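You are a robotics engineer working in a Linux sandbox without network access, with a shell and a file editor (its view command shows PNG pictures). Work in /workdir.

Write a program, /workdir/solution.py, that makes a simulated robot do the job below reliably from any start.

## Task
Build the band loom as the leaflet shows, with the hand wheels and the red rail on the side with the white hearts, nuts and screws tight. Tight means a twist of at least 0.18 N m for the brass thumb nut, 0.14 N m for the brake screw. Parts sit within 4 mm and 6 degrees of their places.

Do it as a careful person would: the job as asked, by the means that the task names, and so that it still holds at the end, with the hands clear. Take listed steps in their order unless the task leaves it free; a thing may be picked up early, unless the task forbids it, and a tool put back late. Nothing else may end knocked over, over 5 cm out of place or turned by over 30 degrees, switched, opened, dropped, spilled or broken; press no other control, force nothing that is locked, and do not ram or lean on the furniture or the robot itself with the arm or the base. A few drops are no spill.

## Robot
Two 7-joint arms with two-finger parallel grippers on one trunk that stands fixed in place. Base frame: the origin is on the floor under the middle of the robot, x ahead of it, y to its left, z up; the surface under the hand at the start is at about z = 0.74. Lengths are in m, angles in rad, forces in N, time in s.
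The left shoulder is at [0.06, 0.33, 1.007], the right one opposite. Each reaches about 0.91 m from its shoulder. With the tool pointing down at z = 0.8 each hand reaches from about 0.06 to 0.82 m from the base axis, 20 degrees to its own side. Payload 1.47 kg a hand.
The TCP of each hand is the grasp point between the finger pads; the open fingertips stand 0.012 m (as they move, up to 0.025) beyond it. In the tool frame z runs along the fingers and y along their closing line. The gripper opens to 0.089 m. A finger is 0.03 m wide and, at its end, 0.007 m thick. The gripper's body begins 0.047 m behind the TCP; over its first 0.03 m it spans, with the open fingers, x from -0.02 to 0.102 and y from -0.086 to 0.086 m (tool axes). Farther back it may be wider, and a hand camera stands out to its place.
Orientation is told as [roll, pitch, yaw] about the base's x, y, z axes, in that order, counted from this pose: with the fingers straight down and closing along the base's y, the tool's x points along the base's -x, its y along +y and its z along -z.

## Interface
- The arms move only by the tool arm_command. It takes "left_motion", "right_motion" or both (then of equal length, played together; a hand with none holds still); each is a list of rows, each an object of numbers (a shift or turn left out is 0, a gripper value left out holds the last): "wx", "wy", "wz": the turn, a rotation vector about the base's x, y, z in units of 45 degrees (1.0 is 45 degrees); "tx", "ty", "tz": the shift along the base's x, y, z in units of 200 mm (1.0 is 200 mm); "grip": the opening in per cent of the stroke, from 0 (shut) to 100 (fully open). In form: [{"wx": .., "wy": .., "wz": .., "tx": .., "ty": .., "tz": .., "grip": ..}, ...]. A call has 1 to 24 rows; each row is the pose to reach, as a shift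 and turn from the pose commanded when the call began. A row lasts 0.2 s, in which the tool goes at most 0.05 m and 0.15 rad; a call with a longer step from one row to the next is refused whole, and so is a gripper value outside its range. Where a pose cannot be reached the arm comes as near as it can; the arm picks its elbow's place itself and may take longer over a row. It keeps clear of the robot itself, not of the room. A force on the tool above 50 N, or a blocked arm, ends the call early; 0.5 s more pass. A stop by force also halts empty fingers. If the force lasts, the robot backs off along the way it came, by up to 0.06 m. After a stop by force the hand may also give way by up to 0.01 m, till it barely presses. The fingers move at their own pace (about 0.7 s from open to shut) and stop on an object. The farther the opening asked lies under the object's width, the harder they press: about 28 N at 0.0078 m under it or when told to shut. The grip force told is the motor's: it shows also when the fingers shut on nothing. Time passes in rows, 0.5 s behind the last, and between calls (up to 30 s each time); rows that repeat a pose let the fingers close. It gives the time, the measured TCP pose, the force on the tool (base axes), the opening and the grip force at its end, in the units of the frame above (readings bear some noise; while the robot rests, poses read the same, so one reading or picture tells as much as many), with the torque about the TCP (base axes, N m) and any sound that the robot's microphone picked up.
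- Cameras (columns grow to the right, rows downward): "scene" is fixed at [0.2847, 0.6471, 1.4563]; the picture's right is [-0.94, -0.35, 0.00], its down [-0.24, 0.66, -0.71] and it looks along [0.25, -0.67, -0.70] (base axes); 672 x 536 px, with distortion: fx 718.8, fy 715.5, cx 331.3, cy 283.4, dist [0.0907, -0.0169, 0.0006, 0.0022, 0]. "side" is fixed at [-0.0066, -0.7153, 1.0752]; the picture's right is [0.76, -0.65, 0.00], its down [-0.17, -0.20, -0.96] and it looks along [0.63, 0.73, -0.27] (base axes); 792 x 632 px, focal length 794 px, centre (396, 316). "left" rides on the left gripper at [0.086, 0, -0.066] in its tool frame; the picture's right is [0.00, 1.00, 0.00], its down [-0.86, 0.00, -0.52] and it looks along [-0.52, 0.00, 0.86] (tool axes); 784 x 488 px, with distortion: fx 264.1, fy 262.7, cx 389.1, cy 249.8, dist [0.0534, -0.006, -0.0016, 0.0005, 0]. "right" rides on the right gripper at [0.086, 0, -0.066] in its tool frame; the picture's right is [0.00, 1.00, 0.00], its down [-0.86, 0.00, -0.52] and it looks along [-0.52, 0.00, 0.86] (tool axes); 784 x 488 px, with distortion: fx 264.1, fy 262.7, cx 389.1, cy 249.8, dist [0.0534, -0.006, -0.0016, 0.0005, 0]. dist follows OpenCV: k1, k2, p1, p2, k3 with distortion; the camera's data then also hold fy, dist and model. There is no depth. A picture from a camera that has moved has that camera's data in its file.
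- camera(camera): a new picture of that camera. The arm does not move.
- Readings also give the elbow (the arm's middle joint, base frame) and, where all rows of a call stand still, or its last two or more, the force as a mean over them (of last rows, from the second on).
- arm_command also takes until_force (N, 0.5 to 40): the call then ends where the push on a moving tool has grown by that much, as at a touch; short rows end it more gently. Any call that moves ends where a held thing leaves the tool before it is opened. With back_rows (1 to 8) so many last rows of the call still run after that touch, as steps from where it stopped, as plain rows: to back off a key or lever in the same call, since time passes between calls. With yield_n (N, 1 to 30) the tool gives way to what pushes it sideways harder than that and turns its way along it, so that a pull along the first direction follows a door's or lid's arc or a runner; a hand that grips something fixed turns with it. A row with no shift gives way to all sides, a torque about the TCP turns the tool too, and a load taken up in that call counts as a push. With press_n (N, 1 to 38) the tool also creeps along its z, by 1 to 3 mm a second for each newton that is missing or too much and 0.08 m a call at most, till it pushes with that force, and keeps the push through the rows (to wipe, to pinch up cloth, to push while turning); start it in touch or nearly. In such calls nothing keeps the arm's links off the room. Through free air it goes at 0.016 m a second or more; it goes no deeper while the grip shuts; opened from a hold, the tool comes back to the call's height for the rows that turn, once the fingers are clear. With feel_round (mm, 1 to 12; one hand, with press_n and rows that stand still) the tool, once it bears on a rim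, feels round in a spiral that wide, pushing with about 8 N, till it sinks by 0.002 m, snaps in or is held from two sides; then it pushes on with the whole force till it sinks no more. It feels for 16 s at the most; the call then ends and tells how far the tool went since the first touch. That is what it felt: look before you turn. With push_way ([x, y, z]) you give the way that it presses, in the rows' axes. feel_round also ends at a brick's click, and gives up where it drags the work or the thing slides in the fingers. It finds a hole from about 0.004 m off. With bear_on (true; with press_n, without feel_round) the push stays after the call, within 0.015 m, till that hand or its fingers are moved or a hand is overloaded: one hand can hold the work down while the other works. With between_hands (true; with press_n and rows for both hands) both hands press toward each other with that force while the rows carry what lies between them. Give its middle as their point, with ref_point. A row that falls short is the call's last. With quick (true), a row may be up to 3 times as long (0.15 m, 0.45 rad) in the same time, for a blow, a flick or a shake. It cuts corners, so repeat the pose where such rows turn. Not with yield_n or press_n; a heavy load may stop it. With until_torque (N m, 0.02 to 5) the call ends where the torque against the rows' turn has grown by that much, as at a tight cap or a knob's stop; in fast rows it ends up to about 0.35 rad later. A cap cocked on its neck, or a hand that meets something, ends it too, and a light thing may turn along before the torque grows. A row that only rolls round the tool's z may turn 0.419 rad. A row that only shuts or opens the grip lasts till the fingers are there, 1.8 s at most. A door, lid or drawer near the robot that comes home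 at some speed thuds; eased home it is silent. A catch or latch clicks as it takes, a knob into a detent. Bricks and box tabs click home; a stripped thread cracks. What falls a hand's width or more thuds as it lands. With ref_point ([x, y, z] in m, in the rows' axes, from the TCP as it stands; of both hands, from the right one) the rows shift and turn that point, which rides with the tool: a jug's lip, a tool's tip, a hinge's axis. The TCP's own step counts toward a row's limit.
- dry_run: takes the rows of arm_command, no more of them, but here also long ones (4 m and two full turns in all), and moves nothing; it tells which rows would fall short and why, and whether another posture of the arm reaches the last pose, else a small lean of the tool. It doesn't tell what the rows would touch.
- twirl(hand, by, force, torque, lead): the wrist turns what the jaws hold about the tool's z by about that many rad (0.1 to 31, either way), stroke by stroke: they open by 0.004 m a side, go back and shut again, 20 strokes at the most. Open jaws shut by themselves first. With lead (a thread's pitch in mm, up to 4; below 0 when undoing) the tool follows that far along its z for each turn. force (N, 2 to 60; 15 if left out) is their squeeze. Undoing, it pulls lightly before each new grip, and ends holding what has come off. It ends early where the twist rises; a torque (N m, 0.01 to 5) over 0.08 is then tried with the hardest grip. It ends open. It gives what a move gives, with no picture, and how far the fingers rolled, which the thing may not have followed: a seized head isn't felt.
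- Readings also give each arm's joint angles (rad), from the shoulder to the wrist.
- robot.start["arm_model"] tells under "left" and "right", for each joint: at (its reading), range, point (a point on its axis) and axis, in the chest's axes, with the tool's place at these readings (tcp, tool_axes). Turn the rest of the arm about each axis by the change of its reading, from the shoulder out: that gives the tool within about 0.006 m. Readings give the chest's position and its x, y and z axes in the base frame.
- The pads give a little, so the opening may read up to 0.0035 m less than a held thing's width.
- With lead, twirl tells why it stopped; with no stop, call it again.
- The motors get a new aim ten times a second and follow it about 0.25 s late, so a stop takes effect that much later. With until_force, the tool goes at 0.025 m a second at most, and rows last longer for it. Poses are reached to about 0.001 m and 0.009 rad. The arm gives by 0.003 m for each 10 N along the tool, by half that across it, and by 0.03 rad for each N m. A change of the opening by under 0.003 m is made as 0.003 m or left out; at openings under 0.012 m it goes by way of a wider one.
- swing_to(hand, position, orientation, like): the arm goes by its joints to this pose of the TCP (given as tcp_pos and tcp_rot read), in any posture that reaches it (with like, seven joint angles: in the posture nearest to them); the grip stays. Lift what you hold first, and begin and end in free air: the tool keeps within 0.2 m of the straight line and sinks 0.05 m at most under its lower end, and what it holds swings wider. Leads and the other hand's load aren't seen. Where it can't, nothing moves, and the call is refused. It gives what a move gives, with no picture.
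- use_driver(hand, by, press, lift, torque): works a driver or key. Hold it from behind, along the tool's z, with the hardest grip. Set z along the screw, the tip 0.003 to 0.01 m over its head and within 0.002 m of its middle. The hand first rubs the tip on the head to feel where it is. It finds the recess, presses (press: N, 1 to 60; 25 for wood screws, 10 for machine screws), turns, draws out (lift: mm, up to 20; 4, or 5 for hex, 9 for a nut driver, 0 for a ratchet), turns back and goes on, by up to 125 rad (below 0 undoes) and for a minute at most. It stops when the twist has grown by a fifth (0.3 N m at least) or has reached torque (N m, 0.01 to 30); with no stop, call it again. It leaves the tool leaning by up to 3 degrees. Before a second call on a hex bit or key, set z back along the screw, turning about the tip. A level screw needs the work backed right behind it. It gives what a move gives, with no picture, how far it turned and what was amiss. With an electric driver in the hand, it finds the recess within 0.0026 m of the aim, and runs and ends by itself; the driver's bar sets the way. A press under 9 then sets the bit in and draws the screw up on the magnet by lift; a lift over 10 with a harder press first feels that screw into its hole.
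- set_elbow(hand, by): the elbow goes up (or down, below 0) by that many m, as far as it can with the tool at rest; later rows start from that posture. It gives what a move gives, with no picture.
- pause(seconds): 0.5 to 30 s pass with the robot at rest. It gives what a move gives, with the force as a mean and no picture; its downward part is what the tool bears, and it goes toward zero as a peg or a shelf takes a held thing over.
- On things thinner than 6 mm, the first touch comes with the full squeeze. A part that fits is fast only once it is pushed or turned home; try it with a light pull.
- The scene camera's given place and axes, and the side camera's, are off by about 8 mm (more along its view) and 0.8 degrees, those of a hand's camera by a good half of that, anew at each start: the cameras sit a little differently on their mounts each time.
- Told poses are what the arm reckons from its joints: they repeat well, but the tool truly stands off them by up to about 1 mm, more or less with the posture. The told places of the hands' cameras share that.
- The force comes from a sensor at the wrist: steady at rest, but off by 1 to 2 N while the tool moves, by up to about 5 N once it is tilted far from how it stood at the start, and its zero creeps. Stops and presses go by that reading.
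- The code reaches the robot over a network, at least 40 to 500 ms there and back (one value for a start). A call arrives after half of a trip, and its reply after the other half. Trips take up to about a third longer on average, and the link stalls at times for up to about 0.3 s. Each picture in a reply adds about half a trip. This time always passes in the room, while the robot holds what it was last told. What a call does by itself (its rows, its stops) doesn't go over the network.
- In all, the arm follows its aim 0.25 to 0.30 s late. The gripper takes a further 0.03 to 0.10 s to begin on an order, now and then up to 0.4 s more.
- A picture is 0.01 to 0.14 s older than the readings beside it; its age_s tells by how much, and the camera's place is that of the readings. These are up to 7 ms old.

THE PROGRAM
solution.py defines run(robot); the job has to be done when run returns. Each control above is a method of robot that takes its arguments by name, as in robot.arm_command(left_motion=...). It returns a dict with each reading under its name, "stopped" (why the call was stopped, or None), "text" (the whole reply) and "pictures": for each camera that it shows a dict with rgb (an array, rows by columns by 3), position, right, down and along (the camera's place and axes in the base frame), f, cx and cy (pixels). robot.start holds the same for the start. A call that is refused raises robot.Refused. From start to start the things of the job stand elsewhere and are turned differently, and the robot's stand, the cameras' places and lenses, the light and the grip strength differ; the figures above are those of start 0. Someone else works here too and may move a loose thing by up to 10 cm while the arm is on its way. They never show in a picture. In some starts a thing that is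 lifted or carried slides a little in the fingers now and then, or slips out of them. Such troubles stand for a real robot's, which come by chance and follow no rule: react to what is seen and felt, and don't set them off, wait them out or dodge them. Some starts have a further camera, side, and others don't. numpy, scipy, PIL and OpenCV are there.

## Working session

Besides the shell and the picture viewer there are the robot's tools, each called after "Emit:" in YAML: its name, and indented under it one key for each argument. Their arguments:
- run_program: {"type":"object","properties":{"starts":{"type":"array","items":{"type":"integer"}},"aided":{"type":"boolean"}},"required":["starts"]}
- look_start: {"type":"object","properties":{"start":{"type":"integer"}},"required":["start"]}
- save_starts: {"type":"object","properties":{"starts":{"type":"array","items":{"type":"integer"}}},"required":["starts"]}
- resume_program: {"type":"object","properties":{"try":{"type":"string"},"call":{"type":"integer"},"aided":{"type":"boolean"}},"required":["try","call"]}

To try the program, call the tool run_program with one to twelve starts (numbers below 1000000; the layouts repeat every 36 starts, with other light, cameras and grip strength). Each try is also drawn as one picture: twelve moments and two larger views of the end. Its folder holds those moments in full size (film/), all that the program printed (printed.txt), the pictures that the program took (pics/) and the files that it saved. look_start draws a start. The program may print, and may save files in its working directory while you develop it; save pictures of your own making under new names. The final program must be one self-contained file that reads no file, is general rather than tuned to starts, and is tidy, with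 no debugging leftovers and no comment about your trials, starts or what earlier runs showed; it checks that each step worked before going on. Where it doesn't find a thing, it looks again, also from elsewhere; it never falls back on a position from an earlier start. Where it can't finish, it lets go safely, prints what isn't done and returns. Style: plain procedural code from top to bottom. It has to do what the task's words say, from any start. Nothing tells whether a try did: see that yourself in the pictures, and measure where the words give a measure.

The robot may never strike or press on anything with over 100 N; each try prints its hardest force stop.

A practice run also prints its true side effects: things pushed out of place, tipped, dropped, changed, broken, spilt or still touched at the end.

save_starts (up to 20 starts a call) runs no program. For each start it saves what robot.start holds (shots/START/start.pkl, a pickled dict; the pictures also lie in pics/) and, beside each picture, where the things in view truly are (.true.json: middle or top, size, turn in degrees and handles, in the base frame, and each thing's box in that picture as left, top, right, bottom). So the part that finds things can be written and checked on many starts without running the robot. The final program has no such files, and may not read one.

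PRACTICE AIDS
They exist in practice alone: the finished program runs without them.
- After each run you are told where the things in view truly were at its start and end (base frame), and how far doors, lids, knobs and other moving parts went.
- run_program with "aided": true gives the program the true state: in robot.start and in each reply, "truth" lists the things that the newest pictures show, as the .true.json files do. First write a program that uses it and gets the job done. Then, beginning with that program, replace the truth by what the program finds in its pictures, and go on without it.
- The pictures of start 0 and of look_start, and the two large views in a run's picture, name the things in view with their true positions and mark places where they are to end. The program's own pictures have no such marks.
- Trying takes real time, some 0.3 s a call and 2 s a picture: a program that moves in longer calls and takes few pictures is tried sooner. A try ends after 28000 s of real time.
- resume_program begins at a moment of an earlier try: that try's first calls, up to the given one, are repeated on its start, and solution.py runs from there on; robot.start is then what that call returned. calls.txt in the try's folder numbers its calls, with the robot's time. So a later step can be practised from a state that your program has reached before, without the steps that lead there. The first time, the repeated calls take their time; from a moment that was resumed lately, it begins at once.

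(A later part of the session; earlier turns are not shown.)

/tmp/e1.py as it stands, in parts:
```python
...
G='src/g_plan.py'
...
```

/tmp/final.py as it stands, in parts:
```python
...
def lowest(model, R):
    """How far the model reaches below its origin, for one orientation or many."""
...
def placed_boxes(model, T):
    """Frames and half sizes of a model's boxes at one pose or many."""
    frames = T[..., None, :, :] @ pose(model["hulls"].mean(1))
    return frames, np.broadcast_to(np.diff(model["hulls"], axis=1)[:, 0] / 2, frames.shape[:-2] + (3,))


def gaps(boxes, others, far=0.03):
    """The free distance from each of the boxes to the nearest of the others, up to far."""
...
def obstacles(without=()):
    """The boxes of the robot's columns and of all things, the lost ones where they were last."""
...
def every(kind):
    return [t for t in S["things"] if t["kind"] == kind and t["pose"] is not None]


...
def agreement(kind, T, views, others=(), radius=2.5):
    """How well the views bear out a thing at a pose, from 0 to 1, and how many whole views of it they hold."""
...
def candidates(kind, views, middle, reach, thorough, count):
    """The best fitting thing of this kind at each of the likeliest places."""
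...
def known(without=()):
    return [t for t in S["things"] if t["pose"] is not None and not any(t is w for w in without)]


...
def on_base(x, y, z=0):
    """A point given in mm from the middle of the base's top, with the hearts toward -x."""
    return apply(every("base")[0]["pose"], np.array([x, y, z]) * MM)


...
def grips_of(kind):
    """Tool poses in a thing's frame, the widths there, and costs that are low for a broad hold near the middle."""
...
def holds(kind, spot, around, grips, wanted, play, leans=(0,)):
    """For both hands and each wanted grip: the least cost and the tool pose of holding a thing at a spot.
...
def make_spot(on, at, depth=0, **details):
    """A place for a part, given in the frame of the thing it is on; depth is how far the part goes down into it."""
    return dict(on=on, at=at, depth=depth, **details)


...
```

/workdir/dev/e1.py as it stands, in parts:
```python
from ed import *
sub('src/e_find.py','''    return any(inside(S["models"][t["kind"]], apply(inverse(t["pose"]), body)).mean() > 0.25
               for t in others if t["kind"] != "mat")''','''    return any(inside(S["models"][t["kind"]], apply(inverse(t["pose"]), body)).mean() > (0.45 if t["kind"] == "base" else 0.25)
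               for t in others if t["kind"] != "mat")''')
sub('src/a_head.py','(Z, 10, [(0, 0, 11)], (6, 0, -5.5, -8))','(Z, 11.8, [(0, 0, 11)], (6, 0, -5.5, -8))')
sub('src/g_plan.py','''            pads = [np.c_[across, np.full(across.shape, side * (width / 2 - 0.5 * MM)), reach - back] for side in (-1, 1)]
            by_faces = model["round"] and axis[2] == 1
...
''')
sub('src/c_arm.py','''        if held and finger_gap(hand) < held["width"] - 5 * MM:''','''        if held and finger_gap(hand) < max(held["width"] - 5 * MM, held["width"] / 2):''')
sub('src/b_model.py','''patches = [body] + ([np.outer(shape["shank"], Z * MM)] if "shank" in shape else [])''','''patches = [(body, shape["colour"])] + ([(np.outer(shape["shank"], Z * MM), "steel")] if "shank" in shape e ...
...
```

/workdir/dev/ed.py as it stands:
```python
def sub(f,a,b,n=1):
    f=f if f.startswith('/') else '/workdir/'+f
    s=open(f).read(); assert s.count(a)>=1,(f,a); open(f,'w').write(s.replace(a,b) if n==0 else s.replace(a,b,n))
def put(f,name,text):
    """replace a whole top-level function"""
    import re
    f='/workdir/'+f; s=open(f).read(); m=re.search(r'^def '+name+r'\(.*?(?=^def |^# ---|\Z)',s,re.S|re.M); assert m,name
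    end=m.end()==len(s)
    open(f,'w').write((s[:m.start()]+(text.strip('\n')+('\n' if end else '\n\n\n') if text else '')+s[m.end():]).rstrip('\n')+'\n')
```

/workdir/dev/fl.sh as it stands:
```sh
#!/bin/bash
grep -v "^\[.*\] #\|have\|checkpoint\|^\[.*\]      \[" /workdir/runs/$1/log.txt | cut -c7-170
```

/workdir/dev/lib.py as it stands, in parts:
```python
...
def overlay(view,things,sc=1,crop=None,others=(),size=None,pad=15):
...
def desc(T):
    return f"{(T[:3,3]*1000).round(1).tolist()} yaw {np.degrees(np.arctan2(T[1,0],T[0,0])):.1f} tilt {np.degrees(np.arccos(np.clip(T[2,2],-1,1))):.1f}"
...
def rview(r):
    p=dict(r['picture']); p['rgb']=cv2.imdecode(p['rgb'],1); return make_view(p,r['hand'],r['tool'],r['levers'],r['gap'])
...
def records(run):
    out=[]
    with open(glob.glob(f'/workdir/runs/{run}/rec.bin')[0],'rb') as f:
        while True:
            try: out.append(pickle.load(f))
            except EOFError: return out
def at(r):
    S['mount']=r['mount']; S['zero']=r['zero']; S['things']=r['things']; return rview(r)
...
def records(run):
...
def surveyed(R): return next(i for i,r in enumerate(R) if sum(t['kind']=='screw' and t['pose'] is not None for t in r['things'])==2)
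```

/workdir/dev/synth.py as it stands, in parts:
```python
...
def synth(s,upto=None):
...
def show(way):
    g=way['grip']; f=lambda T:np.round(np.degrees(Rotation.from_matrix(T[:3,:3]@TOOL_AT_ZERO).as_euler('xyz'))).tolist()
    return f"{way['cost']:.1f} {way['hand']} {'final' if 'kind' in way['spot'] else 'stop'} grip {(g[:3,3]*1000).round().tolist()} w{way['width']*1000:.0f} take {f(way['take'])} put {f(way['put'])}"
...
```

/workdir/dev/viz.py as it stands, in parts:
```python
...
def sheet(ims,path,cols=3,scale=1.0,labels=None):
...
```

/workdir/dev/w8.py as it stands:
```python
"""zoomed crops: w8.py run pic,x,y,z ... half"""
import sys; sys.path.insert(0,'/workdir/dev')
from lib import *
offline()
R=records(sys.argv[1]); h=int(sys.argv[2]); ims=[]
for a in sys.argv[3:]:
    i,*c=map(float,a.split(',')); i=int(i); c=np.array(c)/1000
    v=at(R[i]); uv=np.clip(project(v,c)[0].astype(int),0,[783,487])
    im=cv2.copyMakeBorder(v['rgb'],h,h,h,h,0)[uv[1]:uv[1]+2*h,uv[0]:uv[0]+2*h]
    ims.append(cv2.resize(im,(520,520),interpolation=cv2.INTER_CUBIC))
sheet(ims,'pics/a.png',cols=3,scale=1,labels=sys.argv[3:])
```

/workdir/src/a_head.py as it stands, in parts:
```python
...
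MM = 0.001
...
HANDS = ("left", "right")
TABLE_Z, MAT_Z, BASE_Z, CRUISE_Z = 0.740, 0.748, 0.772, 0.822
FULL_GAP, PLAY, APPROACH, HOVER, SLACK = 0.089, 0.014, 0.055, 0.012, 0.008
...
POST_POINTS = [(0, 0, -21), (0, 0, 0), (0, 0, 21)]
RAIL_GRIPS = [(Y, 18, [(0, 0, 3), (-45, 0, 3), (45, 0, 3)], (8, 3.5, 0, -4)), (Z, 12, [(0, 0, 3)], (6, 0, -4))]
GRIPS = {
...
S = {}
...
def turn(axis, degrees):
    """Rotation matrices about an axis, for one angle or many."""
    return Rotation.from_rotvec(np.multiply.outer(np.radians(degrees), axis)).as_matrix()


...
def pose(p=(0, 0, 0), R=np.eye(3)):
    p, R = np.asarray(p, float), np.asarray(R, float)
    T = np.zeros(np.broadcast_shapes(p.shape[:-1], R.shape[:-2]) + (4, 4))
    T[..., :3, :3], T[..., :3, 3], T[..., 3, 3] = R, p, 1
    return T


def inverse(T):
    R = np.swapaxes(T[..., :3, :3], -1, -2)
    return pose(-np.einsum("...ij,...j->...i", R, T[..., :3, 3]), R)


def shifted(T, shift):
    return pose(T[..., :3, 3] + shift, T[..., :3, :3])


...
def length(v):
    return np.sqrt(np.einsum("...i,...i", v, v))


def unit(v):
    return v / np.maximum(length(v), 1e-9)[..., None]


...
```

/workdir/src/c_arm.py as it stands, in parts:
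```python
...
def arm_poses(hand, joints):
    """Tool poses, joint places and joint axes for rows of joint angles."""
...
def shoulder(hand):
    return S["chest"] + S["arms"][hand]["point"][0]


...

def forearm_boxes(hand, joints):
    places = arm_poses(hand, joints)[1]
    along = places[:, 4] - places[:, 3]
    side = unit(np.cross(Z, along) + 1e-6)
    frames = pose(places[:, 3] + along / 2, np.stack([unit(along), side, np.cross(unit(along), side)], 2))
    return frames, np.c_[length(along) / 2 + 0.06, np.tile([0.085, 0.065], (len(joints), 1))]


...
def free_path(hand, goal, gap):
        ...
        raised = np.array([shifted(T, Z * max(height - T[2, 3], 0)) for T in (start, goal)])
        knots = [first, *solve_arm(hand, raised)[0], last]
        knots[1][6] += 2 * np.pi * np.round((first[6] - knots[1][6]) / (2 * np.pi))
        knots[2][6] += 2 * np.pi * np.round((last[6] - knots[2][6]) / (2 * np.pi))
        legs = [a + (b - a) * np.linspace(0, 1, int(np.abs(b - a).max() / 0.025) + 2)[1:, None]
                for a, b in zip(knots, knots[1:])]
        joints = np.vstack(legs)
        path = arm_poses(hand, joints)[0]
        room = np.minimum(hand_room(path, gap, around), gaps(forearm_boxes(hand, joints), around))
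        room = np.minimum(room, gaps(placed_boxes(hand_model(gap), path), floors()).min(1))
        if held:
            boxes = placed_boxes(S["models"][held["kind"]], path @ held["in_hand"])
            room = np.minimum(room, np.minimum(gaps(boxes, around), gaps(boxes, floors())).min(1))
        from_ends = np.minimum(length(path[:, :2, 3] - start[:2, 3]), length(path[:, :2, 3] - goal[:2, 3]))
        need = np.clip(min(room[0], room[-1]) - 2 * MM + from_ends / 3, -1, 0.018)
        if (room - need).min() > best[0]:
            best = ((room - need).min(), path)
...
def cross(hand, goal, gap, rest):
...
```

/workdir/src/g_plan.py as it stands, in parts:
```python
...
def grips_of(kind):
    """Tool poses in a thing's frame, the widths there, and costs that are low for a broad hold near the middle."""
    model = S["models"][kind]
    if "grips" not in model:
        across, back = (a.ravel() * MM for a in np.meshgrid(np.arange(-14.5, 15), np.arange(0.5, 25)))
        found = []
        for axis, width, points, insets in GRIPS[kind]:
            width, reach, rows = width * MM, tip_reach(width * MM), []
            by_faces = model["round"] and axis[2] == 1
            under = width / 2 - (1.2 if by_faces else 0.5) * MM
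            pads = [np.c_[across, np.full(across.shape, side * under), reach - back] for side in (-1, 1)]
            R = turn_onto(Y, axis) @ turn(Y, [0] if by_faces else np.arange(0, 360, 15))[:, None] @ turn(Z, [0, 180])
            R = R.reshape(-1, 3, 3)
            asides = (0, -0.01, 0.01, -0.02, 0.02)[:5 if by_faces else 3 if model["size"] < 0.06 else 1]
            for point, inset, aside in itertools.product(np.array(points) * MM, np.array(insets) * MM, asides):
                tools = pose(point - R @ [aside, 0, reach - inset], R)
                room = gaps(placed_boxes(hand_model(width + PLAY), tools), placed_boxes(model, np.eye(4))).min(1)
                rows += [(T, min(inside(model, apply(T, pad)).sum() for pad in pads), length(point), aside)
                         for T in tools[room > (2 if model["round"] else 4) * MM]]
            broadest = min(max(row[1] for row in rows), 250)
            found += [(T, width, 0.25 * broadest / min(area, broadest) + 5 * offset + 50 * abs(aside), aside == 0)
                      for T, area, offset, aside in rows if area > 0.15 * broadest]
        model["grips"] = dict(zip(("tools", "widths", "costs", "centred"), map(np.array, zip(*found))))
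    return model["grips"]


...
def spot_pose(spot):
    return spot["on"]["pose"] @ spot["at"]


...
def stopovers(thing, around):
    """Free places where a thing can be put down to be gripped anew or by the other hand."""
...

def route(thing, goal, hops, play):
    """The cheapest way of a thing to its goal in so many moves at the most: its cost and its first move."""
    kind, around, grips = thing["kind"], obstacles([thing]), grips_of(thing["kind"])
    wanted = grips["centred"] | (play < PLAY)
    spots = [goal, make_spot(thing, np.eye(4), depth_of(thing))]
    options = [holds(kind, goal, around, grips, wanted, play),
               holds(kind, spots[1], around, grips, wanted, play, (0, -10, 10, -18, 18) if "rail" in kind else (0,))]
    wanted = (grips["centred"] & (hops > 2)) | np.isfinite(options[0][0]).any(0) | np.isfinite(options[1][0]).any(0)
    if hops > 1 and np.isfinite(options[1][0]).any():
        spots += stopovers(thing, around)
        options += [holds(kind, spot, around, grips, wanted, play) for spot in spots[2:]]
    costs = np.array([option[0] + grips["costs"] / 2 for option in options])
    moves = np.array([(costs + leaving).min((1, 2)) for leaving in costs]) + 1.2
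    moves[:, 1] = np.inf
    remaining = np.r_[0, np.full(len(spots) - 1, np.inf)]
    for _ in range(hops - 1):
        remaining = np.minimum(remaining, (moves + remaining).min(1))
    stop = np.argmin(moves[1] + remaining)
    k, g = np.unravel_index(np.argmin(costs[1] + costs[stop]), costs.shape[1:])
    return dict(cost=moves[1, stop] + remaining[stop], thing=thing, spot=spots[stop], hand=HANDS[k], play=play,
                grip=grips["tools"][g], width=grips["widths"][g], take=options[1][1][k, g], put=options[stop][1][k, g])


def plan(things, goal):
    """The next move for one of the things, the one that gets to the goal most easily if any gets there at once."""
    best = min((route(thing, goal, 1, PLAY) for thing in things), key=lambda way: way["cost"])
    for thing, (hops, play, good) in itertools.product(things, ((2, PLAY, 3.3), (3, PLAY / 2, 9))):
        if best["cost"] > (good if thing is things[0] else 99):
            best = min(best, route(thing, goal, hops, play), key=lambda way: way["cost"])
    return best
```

```bash
cd /workdir; python3 - <<'E'
import sys; sys.path.insert(0,'dev')
from ed import *
sub('src/a_head.py','RAIL_GRIPS = [(Y, 18, [(0, 0, 3), (-45, 0, 3), (45, 0, 3)], (8, 3.5, 0, -4)), (Z, 12, [(0, 0, 3)], (6, 0, -4))]',
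 'RAIL_POINTS = [(x, 0, 3) for x in (0, -45, 45, -65, 65, -85, 85)]\nRAIL_GRIPS = [(Y, 18, RAIL_POINTS, (8, 3.5, 0)), (Z, 12, [(0, 0, 3)], (6, 0, -4))]')
put('src/c_arm.py','forearm_boxes','''
def other_hand(hand):
    return HANDS[1 - HANDS.index(hand)]


def arm_room(hand, joints, around):
    """The free room of the forearm among things, and of the wrist in front of the other arm."""
    places = arm_poses(hand, joints)[1]
    along = places[:, 4] - places[:, 3]
    side = unit(np.cross(Z, along) + 1e-6)
    frames = pose(places[:, 3] + along / 2, np.stack([unit(along), side, np.cross(unit(along), side)], 2))
    halves = np.c_[length(along) / 2 + 0.06, np.tile([0.085, 0.065], (len(joints), 1))]
    apart = length(places[:, 4:, :2] - shoulder(other_hand(hand))[:2]).min(1)
    return np.minimum(gaps((frames, halves), around), apart - 0.235)
''')
sub('src/c_arm.py','gaps(forearm_boxes(hand, joints), around)','arm_room(hand, joints, around)',0)
sub('src/g_plan.py','gaps(forearm_boxes(hand, joints), around)','arm_room(hand, joints, around)',0)
sub('src/e_find.py','gaps(forearm_boxes(hand, joints), around)','arm_room(hand, joints, around)',0)
E
python3 dev/synth.py 5 14 17 23 26 16 1 20 8 15 19 3
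```

```text
5 | red rail 2.1 left final grip [-0.0, 0.0, 28.0] w18 take [0.0, 0.0, 85.0] put [-0.0, 0.0, 90.0] 1s | blue rail 5.9 right stop grip [45.0, 0.0, 28.0] w18 take [-18.0, 0.0, 99.0] put [0.0, -0.0, -90.0] 1s
14 | red rail 1.7 left final grip [-45.0, 0.0, 20.0] w18 take [0.0, 0.0, 90.0] put [-0.0, 0.0, 90.0] 0s | blue rail inf left final grip [0.0, 0.0, -14.0] w18 take [-180.0, 0.0, 90.0] put [-180.0, -0.0, -90.0] 1s
17 | red rail 1.7 right final grip [-45.0, 0.0, 24.0] w18 take [0.0, 0.0, -90.0] put [0.0, -0.0, -90.0] 0s | blue rail 2.0 right final grip [-71.0, 0.0, 24.0] w18 take [0.0, 12.0, -101.0] put [0.0, 15.0, -90.0] 0s
23 | red rail 1.7 right final grip [-45.0, 0.0, 20.0] w18 take [0.0, 0.0, -90.0] put [0.0, -0.0, -90.0] 0s | blue rail inf left final grip [0.0, 0.0, -14.0] w18 take [-180.0, 0.0, 90.0] put [-180.0, -0.0, -90.0] 1s
26 | red rail 1.7 right final grip [45.0, 0.0, 24.0] w18 take [0.0, 0.0, -90.0] put [0.0, -0.0, -90.0] 0s | blue rail 2.5 left final grip [-65.0, 0.0, 28.0] w18 take [0.0, 0.0, 90.0] put [-0.0, 0.0, 90.0] 0s
16 | red rail 1.7 left final grip [-45.0, 0.0, 24.0] w18 take [0.0, 0.0, 90.0] put [-0.0, 0.0, 90.0] 0s | blue rail 1.7 right final grip [-45.0, 0.0, 24.0] w18 take [0.0, 0.0, -97.0] put [0.0, -0.0, -90.0] 0s
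1 | red rail 1.7 left final grip [-45.0, 0.0, 20.0] w18 take [0.0, 0.0, 90.0] put [-0.0, 0.0, 90.0] 0s | blue rail 1.7 right final grip [-45.0, 0.0, 24.0] w18 take [0.0, 2.0, -85.0] put [0.0, -0.0, -90.0] 0s
20 | red rail 1.7 right final grip [-45.0, 0.0, 24.0] w18 take [0.0, 0.0, -90.0] put [0.0, -0.0, -90.0] 0s | blue rail 1.9 left final grip [-45.0, 0.0, 20.0] w18 take [0.0, 0.0, 88.0] put [-0.0, 0.0, 90.0] 0s
8 | red rail 1.7 left final grip [-45.0, 0.0, 24.0] w18 take [0.0, 0.0, 90.0] put [-0.0, 0.0, 90.0] 0s | blue rail 2.2 right final grip [-45.0, 0.0, 28.0] w18 take [0.0, 0.0, -90.0] put [0.0, -0.0, -90.0] 0s
15 | red rail 1.7 right final grip [-45.0, 0.0, 24.0] w18 take [0.0, 0.0, -90.0] put [0.0, -0.0, -90.0] 0s | blue rail 2.2 left final grip [-45.0, 0.0, 28.0] w18 take [0.0, 0.0, 90.0] put [-0.0, 0.0, 90.0] 0s
19 | red rail 1.7 right final grip [-45.0, 0.0, 20.0] w18 take [0.0, 0.0, -90.0] put [0.0, -0.0, -90.0] 0s | blue rail 2.2 left final grip [-45.0, 0.0, 28.0] w18 take [0.0, 0.0, 90.0] put [-0.0, 0.0, 90.0] 0s
3 | red rail 1.7 right final grip [-45.0, 0.0, 20.0] w18 take [0.0, 0.0, -90.0] put [0.0, -0.0, -90.0] 0s | blue rail 2.0 right final grip [39.0, 0.0, 24.0] w18 take [0.0, 15.0, -92.0] put [0.0, 15.0, -90.0] 0s
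```

```bash
cd /workdir; python3 - <<'E'
import sys; sys.path.insert(0,'dev')
from ed import *
sub('src/a_head.py','(0, -45, 45, -65, 65, -85, 85)','(0, -45, 45, -70, 70, -95, 95, -115, 115)')
E
python3 dev/synth.py 5 14 17 23 26; python3 - <<'E'
import sys; sys.path.insert(0,'/workdir/dev')
from synth import *
for s in (5,14,23):
    synth(s,'blue rail'); t=every('blue rail')[0]; G=grips_of('blue rail'); around=obstacles([t])
    for play in (PLAY,PLAY/2):
      for leans in ((0,),(-10,10),(-18,18)):
        c,T=holds('blue rail',make_spot(t,np.eye(4),0.018),around,G,np.ones(len(G['tools']),bool),play,leans)
        idx=np.argsort(c.ravel())[:4]
        print(s,play,leans,[(round(c.ravel()[i],1),HANDS[i//c.shape[1]][0],(G['tools'][i%c.shape[1]][:3,3]*1000).round().tolist(),round(np.degrees(np.arccos(-T[i//c.shape[1],i%c.shape[1]][2,2])))) for i in idx if c.ravel()[i]<99])
E
```

```text
5 | red rail 2.1 left final grip [-0.0, 0.0, 28.0] w18 take [0.0, 0.0, 85.0] put [-0.0, 0.0, 90.0] 1s | blue rail 5.9 right stop grip [45.0, 0.0, 28.0] w18 take [-18.0, 0.0, 99.0] put [0.0, -0.0, -90.0] 1s
14 | red rail 1.7 left final grip [-45.0, 0.0, 20.0] w18 take [0.0, 0.0, 90.0] put [-0.0, 0.0, 90.0] 0s | blue rail 5.3 right stop grip [128.0, 0.0, 25.0] w18 take [0.0, -30.0, 90.0] put [0.0, -30.0, -90.0] 1s
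17 | red rail 1.7 right final grip [-45.0, 0.0, 24.0] w18 take [0.0, 0.0, -90.0] put [0.0, -0.0, -90.0] 0s | blue rail 2.0 right final grip [-76.0, 0.0, 24.0] w18 take [0.0, 12.0, -101.0] put [0.0, 15.0, -90.0] 0s
23 | red rail 1.7 right final grip [-45.0, 0.0, 20.0] w18 take [0.0, 0.0, -90.0] put [0.0, -0.0, -90.0] 0s | blue rail 5.2 left stop grip [128.0, 0.0, 25.0] w18 take [-0.0, -30.0, -90.0] put [-0.0, -30.0, 90.0] 1s
26 | red rail 1.7 right final grip [45.0, 0.0, 24.0] w18 take [0.0, 0.0, -90.0] put [0.0, -0.0, -90.0] 0s | blue rail 2.6 left final grip [-45.0, 0.0, 28.0] w18 take [0.0, 0.0, 90.0] put [-0.0, 0.0, 90.0] 0s
5 0.014 (0,) []
5 0.014 (-10, 10) []
5 0.014 (-18, 18) [(np.float64(2.4), 'r', [45.0, 0.0, 28.0], 18), (np.float64(2.4), 'r', [-45.0, 0.0, 28.0], 18), (np.float64(2.4), 'r', [45.0, 0.0, 28.0], 18), (np.float64(2.4), 'r', [-45.0, 0.0, 28.0], 18)]
5 0.007 (0,) []
5 0.007 (-10, 10) []
5 0.007 (-18, 18) [(np.float64(2.3), 'r', [-0.0, 0.0, 28.0], 18), (np.float64(2.3), 'r', [-0.0, 0.0, 28.0], 18), (np.float64(2.4), 'r', [45.0, 0.0, 28.0], 18), (np.float64(2.4), 'r', [-45.0, 0.0, 28.0], 18)]
14 0.014 (0,) [(np.float64(1.0), 'l', [-128.0, 0.0, 25.0], 30), (np.float64(1.0), 'l', [128.0, 0.0, 25.0], 30), (np.float64(1.0), 'l', [-128.0, 0.0, 25.0], 30), (np.float64(1.0), 'l', [128.0, 0.0, 25.0], 30)]
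14 0.014 (-10, 10) []
14 0.014 (-18, 18) []
14 0.007 (0,) [(np.float64(1.0), 'l', [128.0, 0.0, 25.0], 30), (np.float64(1.0), 'l', [-128.0, 0.0, 25.0], 30), (np.float64(1.0), 'l', [128.0, 0.0, 25.0], 30), (np.float64(1.0), 'l', [-128.0, 0.0, 25.0], 30)]
14 0.007 (-10, 10) []
14 0.007 (-18, 18) []
23 0.014 (0,) [(np.float64(1.0), 'l', [128.0, 0.0, 25.0], 30), (np.float64(1.0), 'l', [-128.0, 0.0, 25.0], 30), (np.float64(1.0), 'l', [128.0, 0.0, 25.0], 30), (np.float64(1.0), 'l', [-128.0, 0.0, 25.0], 30)]
23 0.014 (-10, 10) []
23 0.014 (-18, 18) []
23 0.007 (0,) [(np.float64(1.0), 'l', [-128.0, 0.0, 25.0], 30), (np.float64(1.0), 'l', [128.0, 0.0, 25.0], 30), (np.float64(1.0), 'l', [-128.0, 0.0, 25.0], 30), (np.float64(1.0), 'l', [128.0, 0.0, 25.0], 30)]
23 0.007 (-10, 10) []
23 0.007 (-18, 18) []
```

```bash
cd /workdir; python3 - <<'E'
import sys; sys.path.insert(0,'dev')
from ed import *
sub('src/a_head.py','(0, -45, 45, -70, 70, -95, 95, -115, 115)','(0, -45, 45, -70, 70, -115, 115)')
sub('src/g_plan.py','+ 5 * offset + 50','+ offset * (4 + 50 * offset) + 50')
sub('src/g_plan.py','np.arange(0.5, 25)','np.arange(1.5, 25)')
sub('src/g_plan.py','''def route(''','''def cradle_spots(thing, around):
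    """A rail is rolled over by way of a free cradle, in whose slots it rests on one of its long edges."""
    mat, spots = every("mat")[0], []
    for cradle, (roll, edge) in itertools.product(every("cradle"), ((45, (0, -9, -3)), (135, (0, -9, 9)))):
        T = cradle["pose"] @ pose(MM * (11.4 * Z - turn(X, roll) @ edge), turn(X, roll))
        if "rail" in thing["kind"] and gaps(placed_boxes(S["models"][thing["kind"]], shifted(T, 0.012 * Z)), around).min() > 0:
            spots.append(make_spot(mat, inverse(mat["pose"]) @ T))
    return spots


def route(''')
sub('src/g_plan.py','spots += stopovers(thing, around)','spots += stopovers(thing, around) + cradle_spots(thing, around)')
E
python3 - <<'E'
import sys; sys.path.insert(0,'/workdir/dev')
from synth import *
for s in (18,2,5,19,24,34):
  for roll in (90,-90,180):
    synth(s,'blue rail'); t=every('blue rail')[0]; seat=S['seats'][9]
    R=t['pose'][:3,:3]@turn(X,roll); t['pose']=pose([*t['pose'][:2,3],MAT_Z+lowest(S['models']['blue rail'],R)],R)
    for k in range(4):
        t0=time.time(); way=plan([t],seat); print(s,roll,show(way),desc(spot_pose(way['spot'])),f'{time.time()-t0:.0f}s')
        if way['cost']>99 or way['spot'] is seat: break
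        t['pose']=way['put']@inverse(way['grip'])
E
```

```text
18 90 8.8 right stop grip [-0.0, -19.0, 3.0] w12 take [0.0, -2.0, -97.0] put [45.0, 0.0, 180.0] [469.8, -261.1, 785.9] yaw -0.0 tilt 45.0 1s
18 90 5.4 right final grip [-115.0, 0.0, 28.0] w18 take [-35.0, 0.0, 180.0] put [0.0, -0.0, -90.0] [527.6, 29.5, 827.0] yaw 89.9 tilt 0.0 1s
18 -90 8.8 right stop grip [-0.0, -19.0, 3.0] w12 take [0.0, -2.0, -97.0] put [-45.0, -0.0, -0.0] [469.8, -261.1, 785.9] yaw -0.0 tilt 45.0 1s
18 -90 5.4 right final grip [-115.0, 0.0, 28.0] w18 take [-35.0, 0.0, 180.0] put [0.0, -0.0, -90.0] [527.6, 29.5, 827.0] yaw 89.9 tilt 0.0 1s
18 180 15.3 left stop grip [-115.0, 0.0, -19.0] w18 take [0.0, -2.0, -97.0] put [45.0, -0.0, -180.0] [469.7, -195.4, 790.1] yaw 0.0 tilt 135.0 3s
18 180 10.7 right stop grip [0.0, 19.0, 3.0] w12 take [-45.0, -0.0, -180.0] put [45.0, 0.0, 180.0] [469.8, -261.1, 785.9] yaw -0.0 tilt 45.0 3s
18 180 5.4 right final grip [-115.0, 0.0, 28.0] w18 take [-35.0, 0.0, 180.0] put [0.0, -0.0, -90.0] [527.6, 29.5, 827.0] yaw 89.9 tilt 0.0 1s
2 90 11.2 left stop grip [-0.0, -25.0, 3.0] w12 take [18.0, 0.0, 90.0] put [45.0, 0.0, 180.0] [419.8, -211.1, 785.9] yaw -0.0 tilt 45.0 2s
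2 90 5.6 right final grip [-121.0, 0.0, 27.0] w18 take [-46.0, -11.0, -169.0] put [-0.0, -15.0, 90.0] [477.6, 79.5, 827.0] yaw 89.9 tilt 0.0 1s
2 -90 10.5 right stop grip [-0.0, -25.0, 3.0] w12 take [-10.0, 0.0, -90.0] put [45.0, 0.0, 180.0] [419.8, -211.1, 785.9] yaw -0.0 tilt 45.0 2s
2 -90 5.6 right final grip [-121.0, 0.0, 27.0] w18 take [-46.0, -11.0, -169.0] put [-0.0, -15.0, 90.0] [477.6, 79.5, 827.0] yaw 89.9 tilt 0.0 1s
2 180 inf left final grip [0.0, 0.0, -14.0] w18 take [0.0, 0.0, 90.0] put [-180.0, -0.0, -90.0] [477.6, 79.5, 827.0] yaw 89.9 tilt 0.0 2s
5 90 12.8 right stop grip [-7.0, 28.0, 3.0] w12 take [-19.0, 14.0, 94.0] put [46.0, 11.0, -169.0] [669.8, -161.1, 785.9] yaw -0.0 tilt 45.0 2s
5 90 6.6 right stop grip [-115.0, 0.0, 20.0] w18 take [-35.0, 0.0, 180.0] put [0.0, -0.0, -90.0] [489.7, 54.8, 757.0] yaw 90.0 tilt 0.0 1s
5 90 1.8 left final grip [45.0, 0.0, 24.0] w18 take [-0.0, 0.0, 90.0] put [-0.0, 0.0, 90.0] [727.6, 129.5, 827.0] yaw 89.9 tilt 0.0 0s
5 -90 12.9 right stop grip [7.0, -28.0, 3.0] w12 take [19.0, 14.0, -76.0] put [46.0, 11.0, -169.0] [669.8, -161.1, 785.9] yaw -0.0 tilt 45.0 2s
5 -90 6.6 right stop grip [-115.0, 0.0, 20.0] w18 take [-35.0, 0.0, 180.0] put [0.0, -0.0, -90.0] [489.7, 54.8, 757.0] yaw 90.0 tilt 0.0 1s
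5 -90 1.8 left final grip [45.0, 0.0, 24.0] w18 take [-0.0, 0.0, 90.0] put [-0.0, 0.0, 90.0] [727.6, 129.5, 827.0] yaw 89.9 tilt 0.0 0s
5 180 inf left final grip [0.0, 0.0, -14.0] w18 take [0.0, 0.0, 99.0] put [-180.0, -0.0, -90.0] [727.6, 129.5, 827.0] yaw 89.9 tilt 0.0 1s
19 90 inf left final grip [0.0, 0.0, -14.0] w18 take [90.0, 0.0, 90.0] put [-180.0, -0.0, -90.0] [627.6, 129.5, 827.0] yaw 89.9 tilt 0.0 0s
19 -90 10.5 left stop grip [6.0, 24.0, 3.0] w12 take [-10.0, -15.0, -87.0] put [46.0, -11.0, 169.0] [569.8, -161.1, 785.9] yaw -0.0 tilt 45.0 2s
19 -90 5.4 right final grip [-115.0, 0.0, 28.0] w18 take [-35.0, 0.0, 180.0] put [0.0, -0.0, -90.0] [627.6, 129.5, 827.0] yaw 89.9 tilt 0.0 1s
19 180 inf left final grip [0.0, 0.0, -14.0] w18 take [0.0, 0.0, 90.0] put [-180.0, -0.0, -90.0] [627.6, 129.5, 827.0] yaw 89.9 tilt 0.0 2s
24 90 11.2 left stop grip [-0.0, -25.0, 3.0] w12 take [18.0, 0.0, 90.0] put [45.0, 0.0, 180.0] [419.8, -211.1, 785.9] yaw -0.0 tilt 45.0 1s
24 90 5.6 right final grip [-121.0, 0.0, 27.0] w18 take [-46.0, -11.0, -169.0] put [-0.0, -15.0, 90.0] [477.6, 79.5, 827.0] yaw 89.9 tilt 0.0 1s
24 -90 10.5 right stop grip [-0.0, -25.0, 3.0] w12 take [-10.0, 0.0, -90.0] put [45.0, 0.0, 180.0] [419.8, -211.1, 785.9] yaw -0.0 tilt 45.0 2s
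24 -90 5.6 right final grip [-121.0, 0.0, 27.0] w18 take [-46.0, -11.0, -169.0] put [-0.0, -15.0, 90.0] [477.6, 79.5, 827.0] yaw 89.9 tilt 0.0 1s
24 180 inf left final grip [0.0, 0.0, -14.0] w18 take [0.0, 0.0, 90.0] put [-180.0, -0.0, -90.0] [477.6, 79.5, 827.0] yaw 89.9 tilt 0.0 2s
34 90 inf left final grip [0.0, 0.0, -14.0] w18 take [90.0, 0.0, 90.0] put [-180.0, -0.0, -90.0] [627.6, -70.5, 827.0] yaw 89.9 tilt 0.0 0s
34 -90 10.8 right stop grip [-6.0, 24.0, 3.0] w12 take [-10.0, 15.0, -93.0] put [46.0, 11.0, -169.0] [569.8, -361.1, 785.9] yaw -0.0 tilt 45.0 1s
34 -90 5.4 right final grip [-115.0, 0.0, 28.0] w18 take [-35.0, 0.0, 180.0] put [0.0, -0.0, -90.0] [627.6, -70.5, 827.0] yaw 89.9 tilt 0.0 1s
34 180 inf left final grip [0.0, 0.0, -14.0] w18 take [0.0, 0.0, 90.0] put [-180.0, -0.0, -90.0] [627.6, -70.5, 827.0] yaw 89.9 tilt 0.0 2s
```

```bash
cd /workdir; bash dev/fl.sh 018_start120 | grep -v "left \|loom\|in hand\|placed\|round" | head -40; grep -n "picture\|TROUBLE" runs/018_start120/log.txt | sed -n 20,62p | cut -c1-100
```

```text
 212] pick notched post 0.81 [ 0.1 -0.  -0.  -0.   0.1 -2.6] [450.5, 323.6, 781.8] yaw -0.2 tilt 0.0
 241] pick notched post 0.84 [ -0.5  -0.2  -0.   -0.2   0.2 -15.1] [634.1, 344.7, 781.5] yaw 173.1 tilt 0.0
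 278] TROUBLE the notched post needs a second look
 315] found again notched post [441.0, -79.1, 789.7] yaw 90.1 tilt 0.0 0.64 True seated
 324] pick notched post 0.83 [-0.4  0.1 -0.  -0.2  0.1  5.6] [693.2, 52.6, 774.0] yaw 80.4 tilt 0.0
 344] TROUBLE no way to grip the notched post was found
 388] found again notched post [413.6, 468.3, 755.2] yaw -170.5 tilt 90.0 0.43 False loose
 400] pick notched post 0.66 [ 0.8 -1.3  0.   0.   0.  38.1] [414.4, 467.0, 755.2] yaw -18.0 tilt 90.0
 407] TROUBLE the notched post was not gripped as planned
 458] found again notched post [413.8, 464.2, 756.3] yaw -92.2 tilt 90.0 0.44 True loose
 465] pick notched post 0.63 [  0.6   0.9   0.   -0.1  -0.  -32.2] [414.4, 465.1, 756.3] yaw 110.6 tilt 90.0
 472] TROUBLE the notched post was not gripped as planned
 574] found again notched post [715.0, 394.9, 774.8] yaw 126.1 tilt 0.0 0.72 False loose
 593] pick notched post 0.79 [ 0.6 -0.4 -0.  -0.2  0.2 -4.8] [715.6, 394.4, 774.8] yaw 125.8 tilt 0.0
 618] pick grooved post 0.9 [-0.4 -0.3 -0.  -0.6 -0.1  0.8] [472.9, 385.3, 781.9] yaw 96.0 tilt 0.0
 675] pick grooved post 0.77 [ -0.3   0.7  -0.6  19.  -44.8  32.5] [711.1, 280.2, 770.8] yaw 148.9 tilt 63.9
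 701] pick grooved post 0.74 [ 0.4 -0.7 -0.  -0.3  0.  -1. ] [340.4, 343.4, 764.0] yaw 87.5 tilt 90.0
 725] pick grooved post 0.83 [-0.7  1.2 -0.  -0.2  0.1 -3. ] [339.1, 343.9, 782.0] yaw -89.9 tilt 180.0
 763] PLAN warp beam right 1.5 final
 771] pick warp beam 0.79 [-0.3  0.8 -0.  -0.   0.6  2.8] [519.5, -194.3, 770.3] yaw 0.1 tilt 90.0
 793] PLAN cloth beam right 1.7 final
 798] pick cloth beam 0.77 [-0.8  0.5  0.  -0.   0.8  0.4] [519.1, -264.2, 769.6] yaw 0.2 tilt 90.0
 819] PLAN red rail right 1.7 final
 824] pick red rail 0.9 [-0.3 -0.6  0.  -0.1 -0.   1.4] [364.1, 29.0, 756.9] yaw 90.1 tilt 0.0
 830] TROUBLE the red rail was not gripped as planned
 847] found again red rail [364.6, 29.5, 757.1] yaw -89.9 tilt 0.0 0.83 True loose
 853] pick red rail 0.84 [ 0.   0.3 -0.  -0.5  0.  -1.4] [364.6, 29.8, 757.0] yaw -90.0 tilt 0.0
 877] TROUBLE the nut does not show where it was
 890] found again nut [332.5, 59.7, 755.0] yaw -1.7 tilt 4.4 0.64 False loose
 897] pick blue rail 0.95 [ 0.3  0.9  0.   0.2 -0.  -2. ] [642.0, 30.5, 756.8] yaw 90.0 tilt 0.0
 928] pick washer 0.88 [ 0.   0.1 -0.   0.1  0.   0. ] [503.4, 264.6, 751.7] yaw 7.7 tilt 180.0
 956] pick washer 0.81 [-0.5 -0.1 -0.   0.  -0.   0. ] [498.0, 317.4, 751.8] yaw -4.0 tilt 0.0
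 986] PLAN nut right 1.5 final
 998] pick nut 0.71 [-0.8  0.3 -0.  -9.3  5.5 -1. ] [331.8, 60.0, 755.0] yaw -1.8 tilt 3.8
1029] on thread 0.64 [-0.  -0.3  0.6  1.6 -2.3 -0. ] [577.3, 29.7, 857.6] yaw 89.8 tilt 0.2
1184] turned 37.681000000000004
1184] on thread 0.7 [ 0.1 -0.3 -6.3 -1.5 -1.  -0. ] [578.3, 31.6, 850.7] yaw 89.9 tilt 0.1
1198] pick nut 0.45 [ 0.3 -1.6  0.  -0.  -0.  28.9] [458.4, 471.6, 751.8] yaw 97.4 tilt 90.0
1198] TROUBLE the nut does not show where it was
1211] found again nut [458.2, 467.8, 753.1] yaw 93.8 tilt 90.0 0.55 False loose
46:[  96   88] #46 picture 19 right
48:[ 100   91] #48 picture 20 right
50:[ 336  123] #50 picture 21 right
52:[ 340  127] #52 picture 22 right
54:[ 345  131] #54 picture 23 right
58:[ 784  170] #58 picture 24 left
60:[ 788  174] #60 picture 25 left
62:[ 791  178] #62 picture 26 left
90:[ 862  212] #64 picture 27 left
97:[ 877  223] #70 picture 28 left
107:[ 903  235] #77 picture 29 left
113:[ 909  241] #79 picture 30 left
120:[ 925  252] #85 picture 31 left
147:[ 996  278] #103 picture 32 left
150:[ 996  278] TROUBLE the notched post needs a second look
152:[ 999  281] #105 picture 33 left
154:[1003  285] #107 picture 34 left
157:[1009  292] #110 picture 35 left
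163:[1019  304] #114 picture 36 right
165:[1023  308] #116 picture 37 right
168:[1030  315] #119 picture 38 right
174:[1038  324] #122 picture 39 left
181:[1047  333] #128 picture 40 left
191:[1068  344] #135 picture 41 left
195:[1069  344] TROUBLE no way to grip the notched post was found
197:[1073  348] #137 picture 42 left
199:[1075  351] #139 picture 43 left
201:[1078  354] #141 picture 44 left
203:[1081  357] #143 picture 45 left
206:[1088  364] #146 picture 46 right
208:[1091  367] #148 picture 47 right
210:[1094  370] #150 picture 48 right
213:[1106  380] #153 picture 49 left
215:[1110  384] #155 picture 50 left
217:[1113  388] #157 picture 51 left
223:[1127  400] #160 picture 52 left
230:[1132  407] TROUBLE the notched post was not gripped as planned
232:[1134  408] #167 picture 53 left
234:[1137  412] #169 picture 54 left
237:[1143  420] #172 picture 55 left
239:[1150  424] #174 picture 56 left
241:[1153  428] #176 picture 57 left
243:[1157  432] #178 picture 58 left
```

```bash
cd /workdir; python3 - <<'E'
import sys; sys.path.insert(0,'dev')
from ed import *
put('src/g_plan.py','cradle_spots','''
def cradle_spots(thing, around):
    """A rail is rolled over by way of a free cradle, in whose slots it rests on one of its long edges."""
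    model, mat, spots = S["models"][thing["kind"]], every("mat")[0], []
    for cradle, side, (roll, edge) in itertools.product(every("cradle"), (-1, 1), ((45, -3), (135, 9))):
        R = turn(X, side * roll)
        T = cradle["pose"] @ pose(MM * (11.4 * Z - R @ [0, -9 * side, edge]), R)
        if "rail" in thing["kind"] and gaps(placed_boxes(model, shifted(T, 0.012 * Z)), around).min() > 0:
            spots.append(make_spot(mat, inverse(mat["pose"]) @ T))
    return spots
''')
E
python3 dev/w8.py 018_start120 90 49,413,466,755 50,413,466,755 52,413,466,755 42,769,7,748 43,769,7,748 44,769,7,748;  python3 - <<'E'
import sys; sys.path.insert(0,'/workdir/dev')
from synth import *
for s in (18,2,19):
  for roll in (90,-90,180):
    synth(s,'blue rail'); t=every('blue rail')[0]; seat=S['seats'][9]
    R=t['pose'][:3,:3]@turn(X,roll); t['pose']=pose([*t['pose'][:2,3],MAT_Z+lowest(S['models']['blue rail'],R)],R)
    for k in range(4):
        t0=time.time(); way=plan([t],seat); print(s,roll,show(way),desc(spot_pose(way['spot'])),f'{time.time()-t0:.0f}s')
        if way['cost']>99 or way['spot'] is seat: break
        t['pose']=way['put']@inverse(way['grip'])
E
```

```text
18 90 8.8 right stop grip [-0.0, -19.0, 3.0] w12 take [0.0, -2.0, -97.0] put [45.0, 0.0, 180.0] [469.8, -261.1, 785.9] yaw -0.0 tilt 45.0 1s
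18 90 5.4 right final grip [-115.0, 0.0, 28.0] w18 take [-35.0, 0.0, 180.0] put [0.0, -0.0, -90.0] [527.6, 29.5, 827.0] yaw 89.9 tilt 0.0 1s
18 -90 8.7 right stop grip [-6.0, -24.0, 3.0] w12 take [0.0, 13.0, -97.0] put [-46.0, 11.0, 169.0] [469.7, -199.7, 785.9] yaw 0.0 tilt 45.0 1s
18 -90 4.9 right final grip [-0.0, 0.0, 28.0] w18 take [27.0, -0.0, -180.0] put [0.0, -0.0, -90.0] [527.6, 29.5, 827.0] yaw 89.9 tilt 0.0 2s
18 180 15.1 right stop grip [-121.0, 0.0, -18.0] w18 take [-0.0, -13.0, 83.0] put [-46.0, -11.0, -169.0] [469.8, -265.3, 790.1] yaw -0.0 tilt 135.0 4s
18 180 10.5 right stop grip [-0.0, -19.0, 3.0] w12 take [45.0, 0.0, 180.0] put [-45.0, -0.0, -180.0] [469.7, -199.7, 785.9] yaw 0.0 tilt 45.0 3s
18 180 4.9 right final grip [-0.0, 0.0, 28.0] w18 take [27.0, -0.0, -180.0] put [0.0, -0.0, -90.0] [527.6, 29.5, 827.0] yaw 89.9 tilt 0.0 2s
2 90 10.9 right stop grip [-6.0, -24.0, 3.0] w12 take [-19.0, 14.0, -95.0] put [-46.0, 11.0, 169.0] [419.7, -149.7, 785.9] yaw 0.0 tilt 45.0 2s
2 90 4.8 right final grip [-0.0, 0.0, 28.0] w18 take [27.0, -0.0, -180.0] put [0.0, -0.0, -90.0] [477.6, 79.5, 827.0] yaw 89.9 tilt 0.0 2s
2 -90 10.3 right stop grip [-0.0, -25.0, 3.0] w12 take [10.0, 0.0, 90.0] put [-45.0, -0.0, -180.0] [419.7, -149.7, 785.9] yaw 0.0 tilt 45.0 3s
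2 -90 4.8 right final grip [-0.0, 0.0, 28.0] w18 take [27.0, -0.0, -180.0] put [0.0, -0.0, -90.0] [477.6, 79.5, 827.0] yaw 89.9 tilt 0.0 2s
2 180 inf left final grip [0.0, 0.0, -14.0] w18 take [0.0, 0.0, 90.0] put [-180.0, -0.0, -90.0] [477.6, 79.5, 827.0] yaw 89.9 tilt 0.0 3s
19 90 inf left final grip [0.0, 0.0, -14.0] w18 take [90.0, 0.0, 90.0] put [-180.0, -0.0, -90.0] [627.6, 129.5, 827.0] yaw 89.9 tilt 0.0 1s
19 -90 10.5 left stop grip [6.0, 24.0, 3.0] w12 take [-10.0, -15.0, -87.0] put [46.0, -11.0, 169.0] [569.8, -161.1, 785.9] yaw -0.0 tilt 45.0 2s
19 -90 5.4 right final grip [-115.0, 0.0, 28.0] w18 take [-35.0, 0.0, 180.0] put [0.0, -0.0, -90.0] [627.6, 129.5, 827.0] yaw 89.9 tilt 0.0 1s
19 180 inf left final grip [0.0, 0.0, -14.0] w18 take [0.0, 0.0, 90.0] put [-180.0, -0.0, -90.0] [627.6, 129.5, 827.0] yaw 89.9 tilt 0.0 2s
```

View /workdir/pics/a.png

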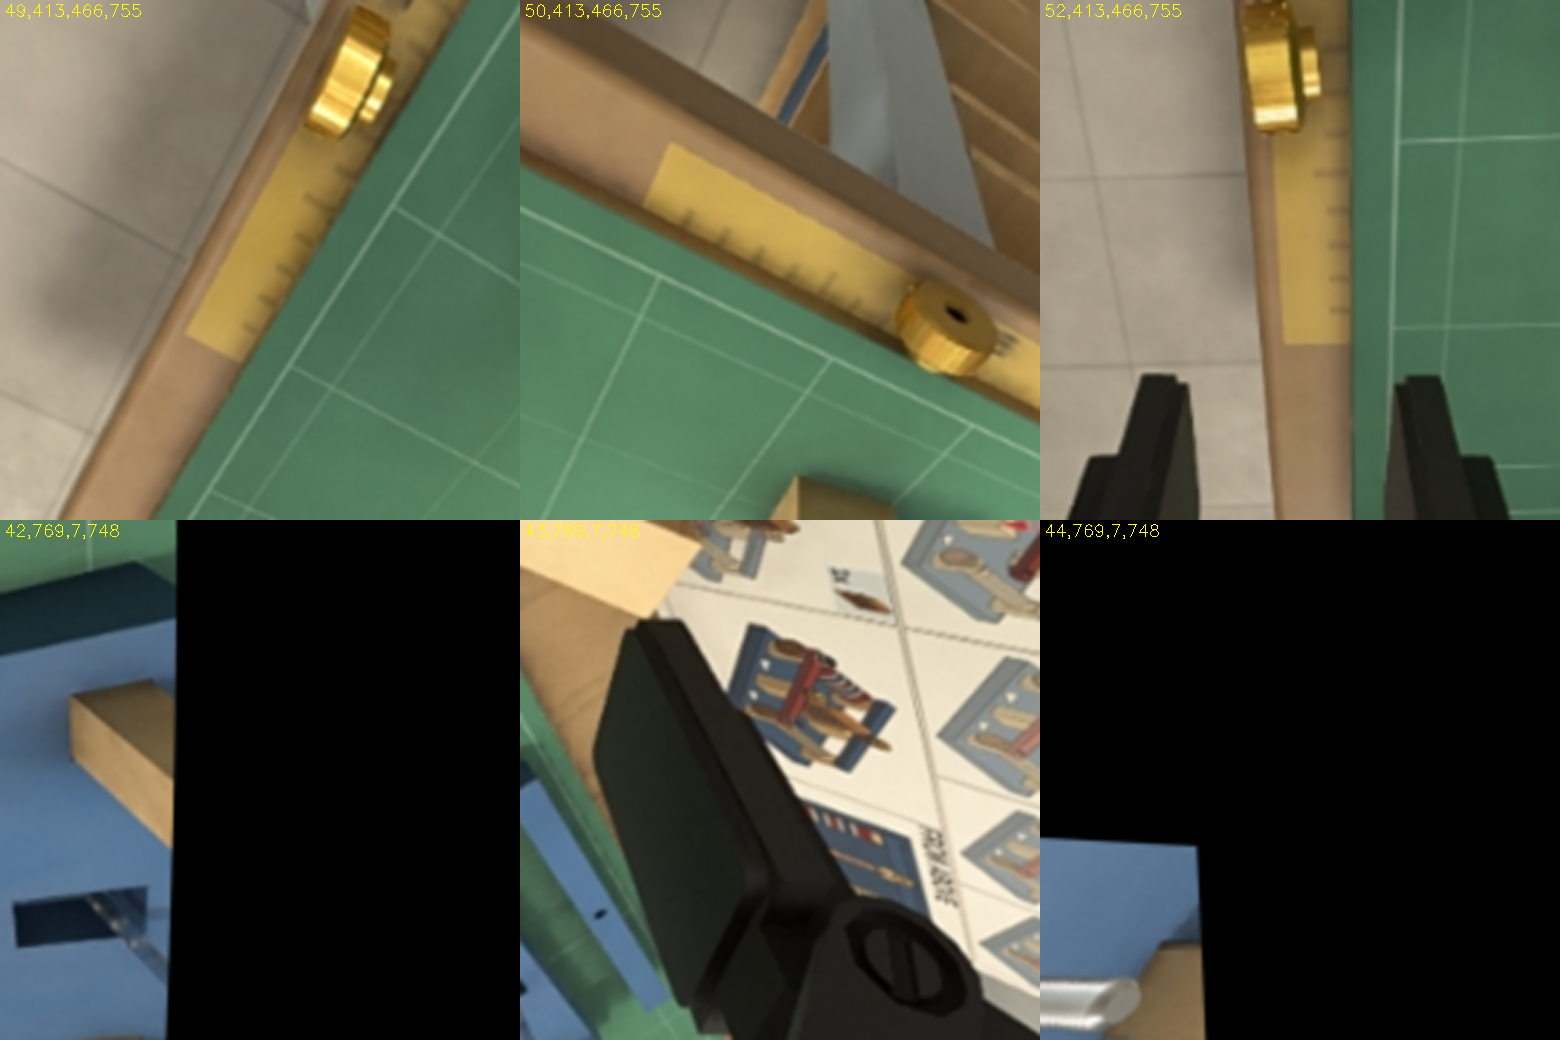

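```bash
cd /workdir; cat > dev/s4.py <<'E'
import sys; sys.path.insert(0,'/workdir/dev')
from ev import *
run=sys.argv[1]
R=records(run); n=next(i for i,r in enumerate(R) if len(r['things'])>2); m=surveyed(R); print(n,m)
at(R[m]); print([(t['kind'],desc(t['pose'])) for t in S['things'] if t['kind'] in('leaflet','notched post')])
S['things']=[t for t in S['things'] if not any(k in t['kind'] for k in('post','nut','washer')) and t['kind']!='screw']; V=[rview(r) for r in R[:n]]
cs=candidates('notched post',V,on_base(60,0),(0.31,0.47),False,8); ims=[]
for c in cs:
    print(round(c['merit'],2),desc(c['pose']),[np.round(agreement('notched post',c['pose'],[v],known()),2).tolist() for v in c['views']])
    if c['merit']<0.7: ims+=[overlay(v,[c],crop=c,others=known(),size=300,pad=25) for v in c['views'][:4]]
sheet(ims[:16],'pics/a.png',cols=4,scale=1)
E
python3 dev/s4.py 018_start120
```

```text
21 27
[('leaflet', '[754.5, 109.5, 756.3] yaw 1.4 tilt 30.0'), ('notched post', '[450.4, 323.6, 781.8] yaw -0.0 tilt 0.0'), ('notched post', '[634.6, 344.8, 781.5] yaw 173.9 tilt 0.0'), ('notched post', '[693.6, 52.5, 774.0] yaw 80.0 tilt 0.0'), ('notched post', '[768.8, 6.9, 748.4] yaw 3.1 tilt 90.0')]
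0.77 [450.4, 323.6, 781.8] yaw -0.0 tilt 0.0 [[0.79, 1.0], [0.8, 1.0], [0.81, 1.0], [0.76, 1.0]]
0.75 [634.6, 344.8, 781.5] yaw 173.9 tilt 0.0 [[0.85, 1.0], [0.83, 1.0], [0.7, 1.0], [0.78, 1.0]]
0.71 [693.6, 52.5, 774.0] yaw 80.0 tilt 0.0 [[0.84, 0.72], [0.7, 0.55], [0.77, 1.0], [0.74, 1.0]]
0.59 [716.4, 395.0, 772.7] yaw 124.7 tilt 0.0 [[0.73, 0.93], [0.73, 1.0], [0.69, 1.0], [0.64, 1.0]]
0.5 [482.2, 386.5, 781.7] yaw -84.3 tilt 180.0 [[0.37, 1.0], [0.58, 1.0], [0.42, 1.0], [0.57, 1.0]]
0.62 [768.8, 6.9, 748.4] yaw 3.1 tilt 90.0 [[0.83, 0.25], [0.55, 0.3], [0.53, 0.42], [0.7, 0.44]]
0.35 [597.9, -384.0, 763.1] yaw 102.6 tilt 90.0 [[0.18, 0.67], [0.45, 0.15], [0.77, 0.42], [0.35, 0.43]]
0.34 [558.2, -403.9, 755.2] yaw 67.7 tilt 90.0 [[0.41, 1.0], [0.0, 0.07], [0.76, 0.09], [0.0, 0.0]]
```

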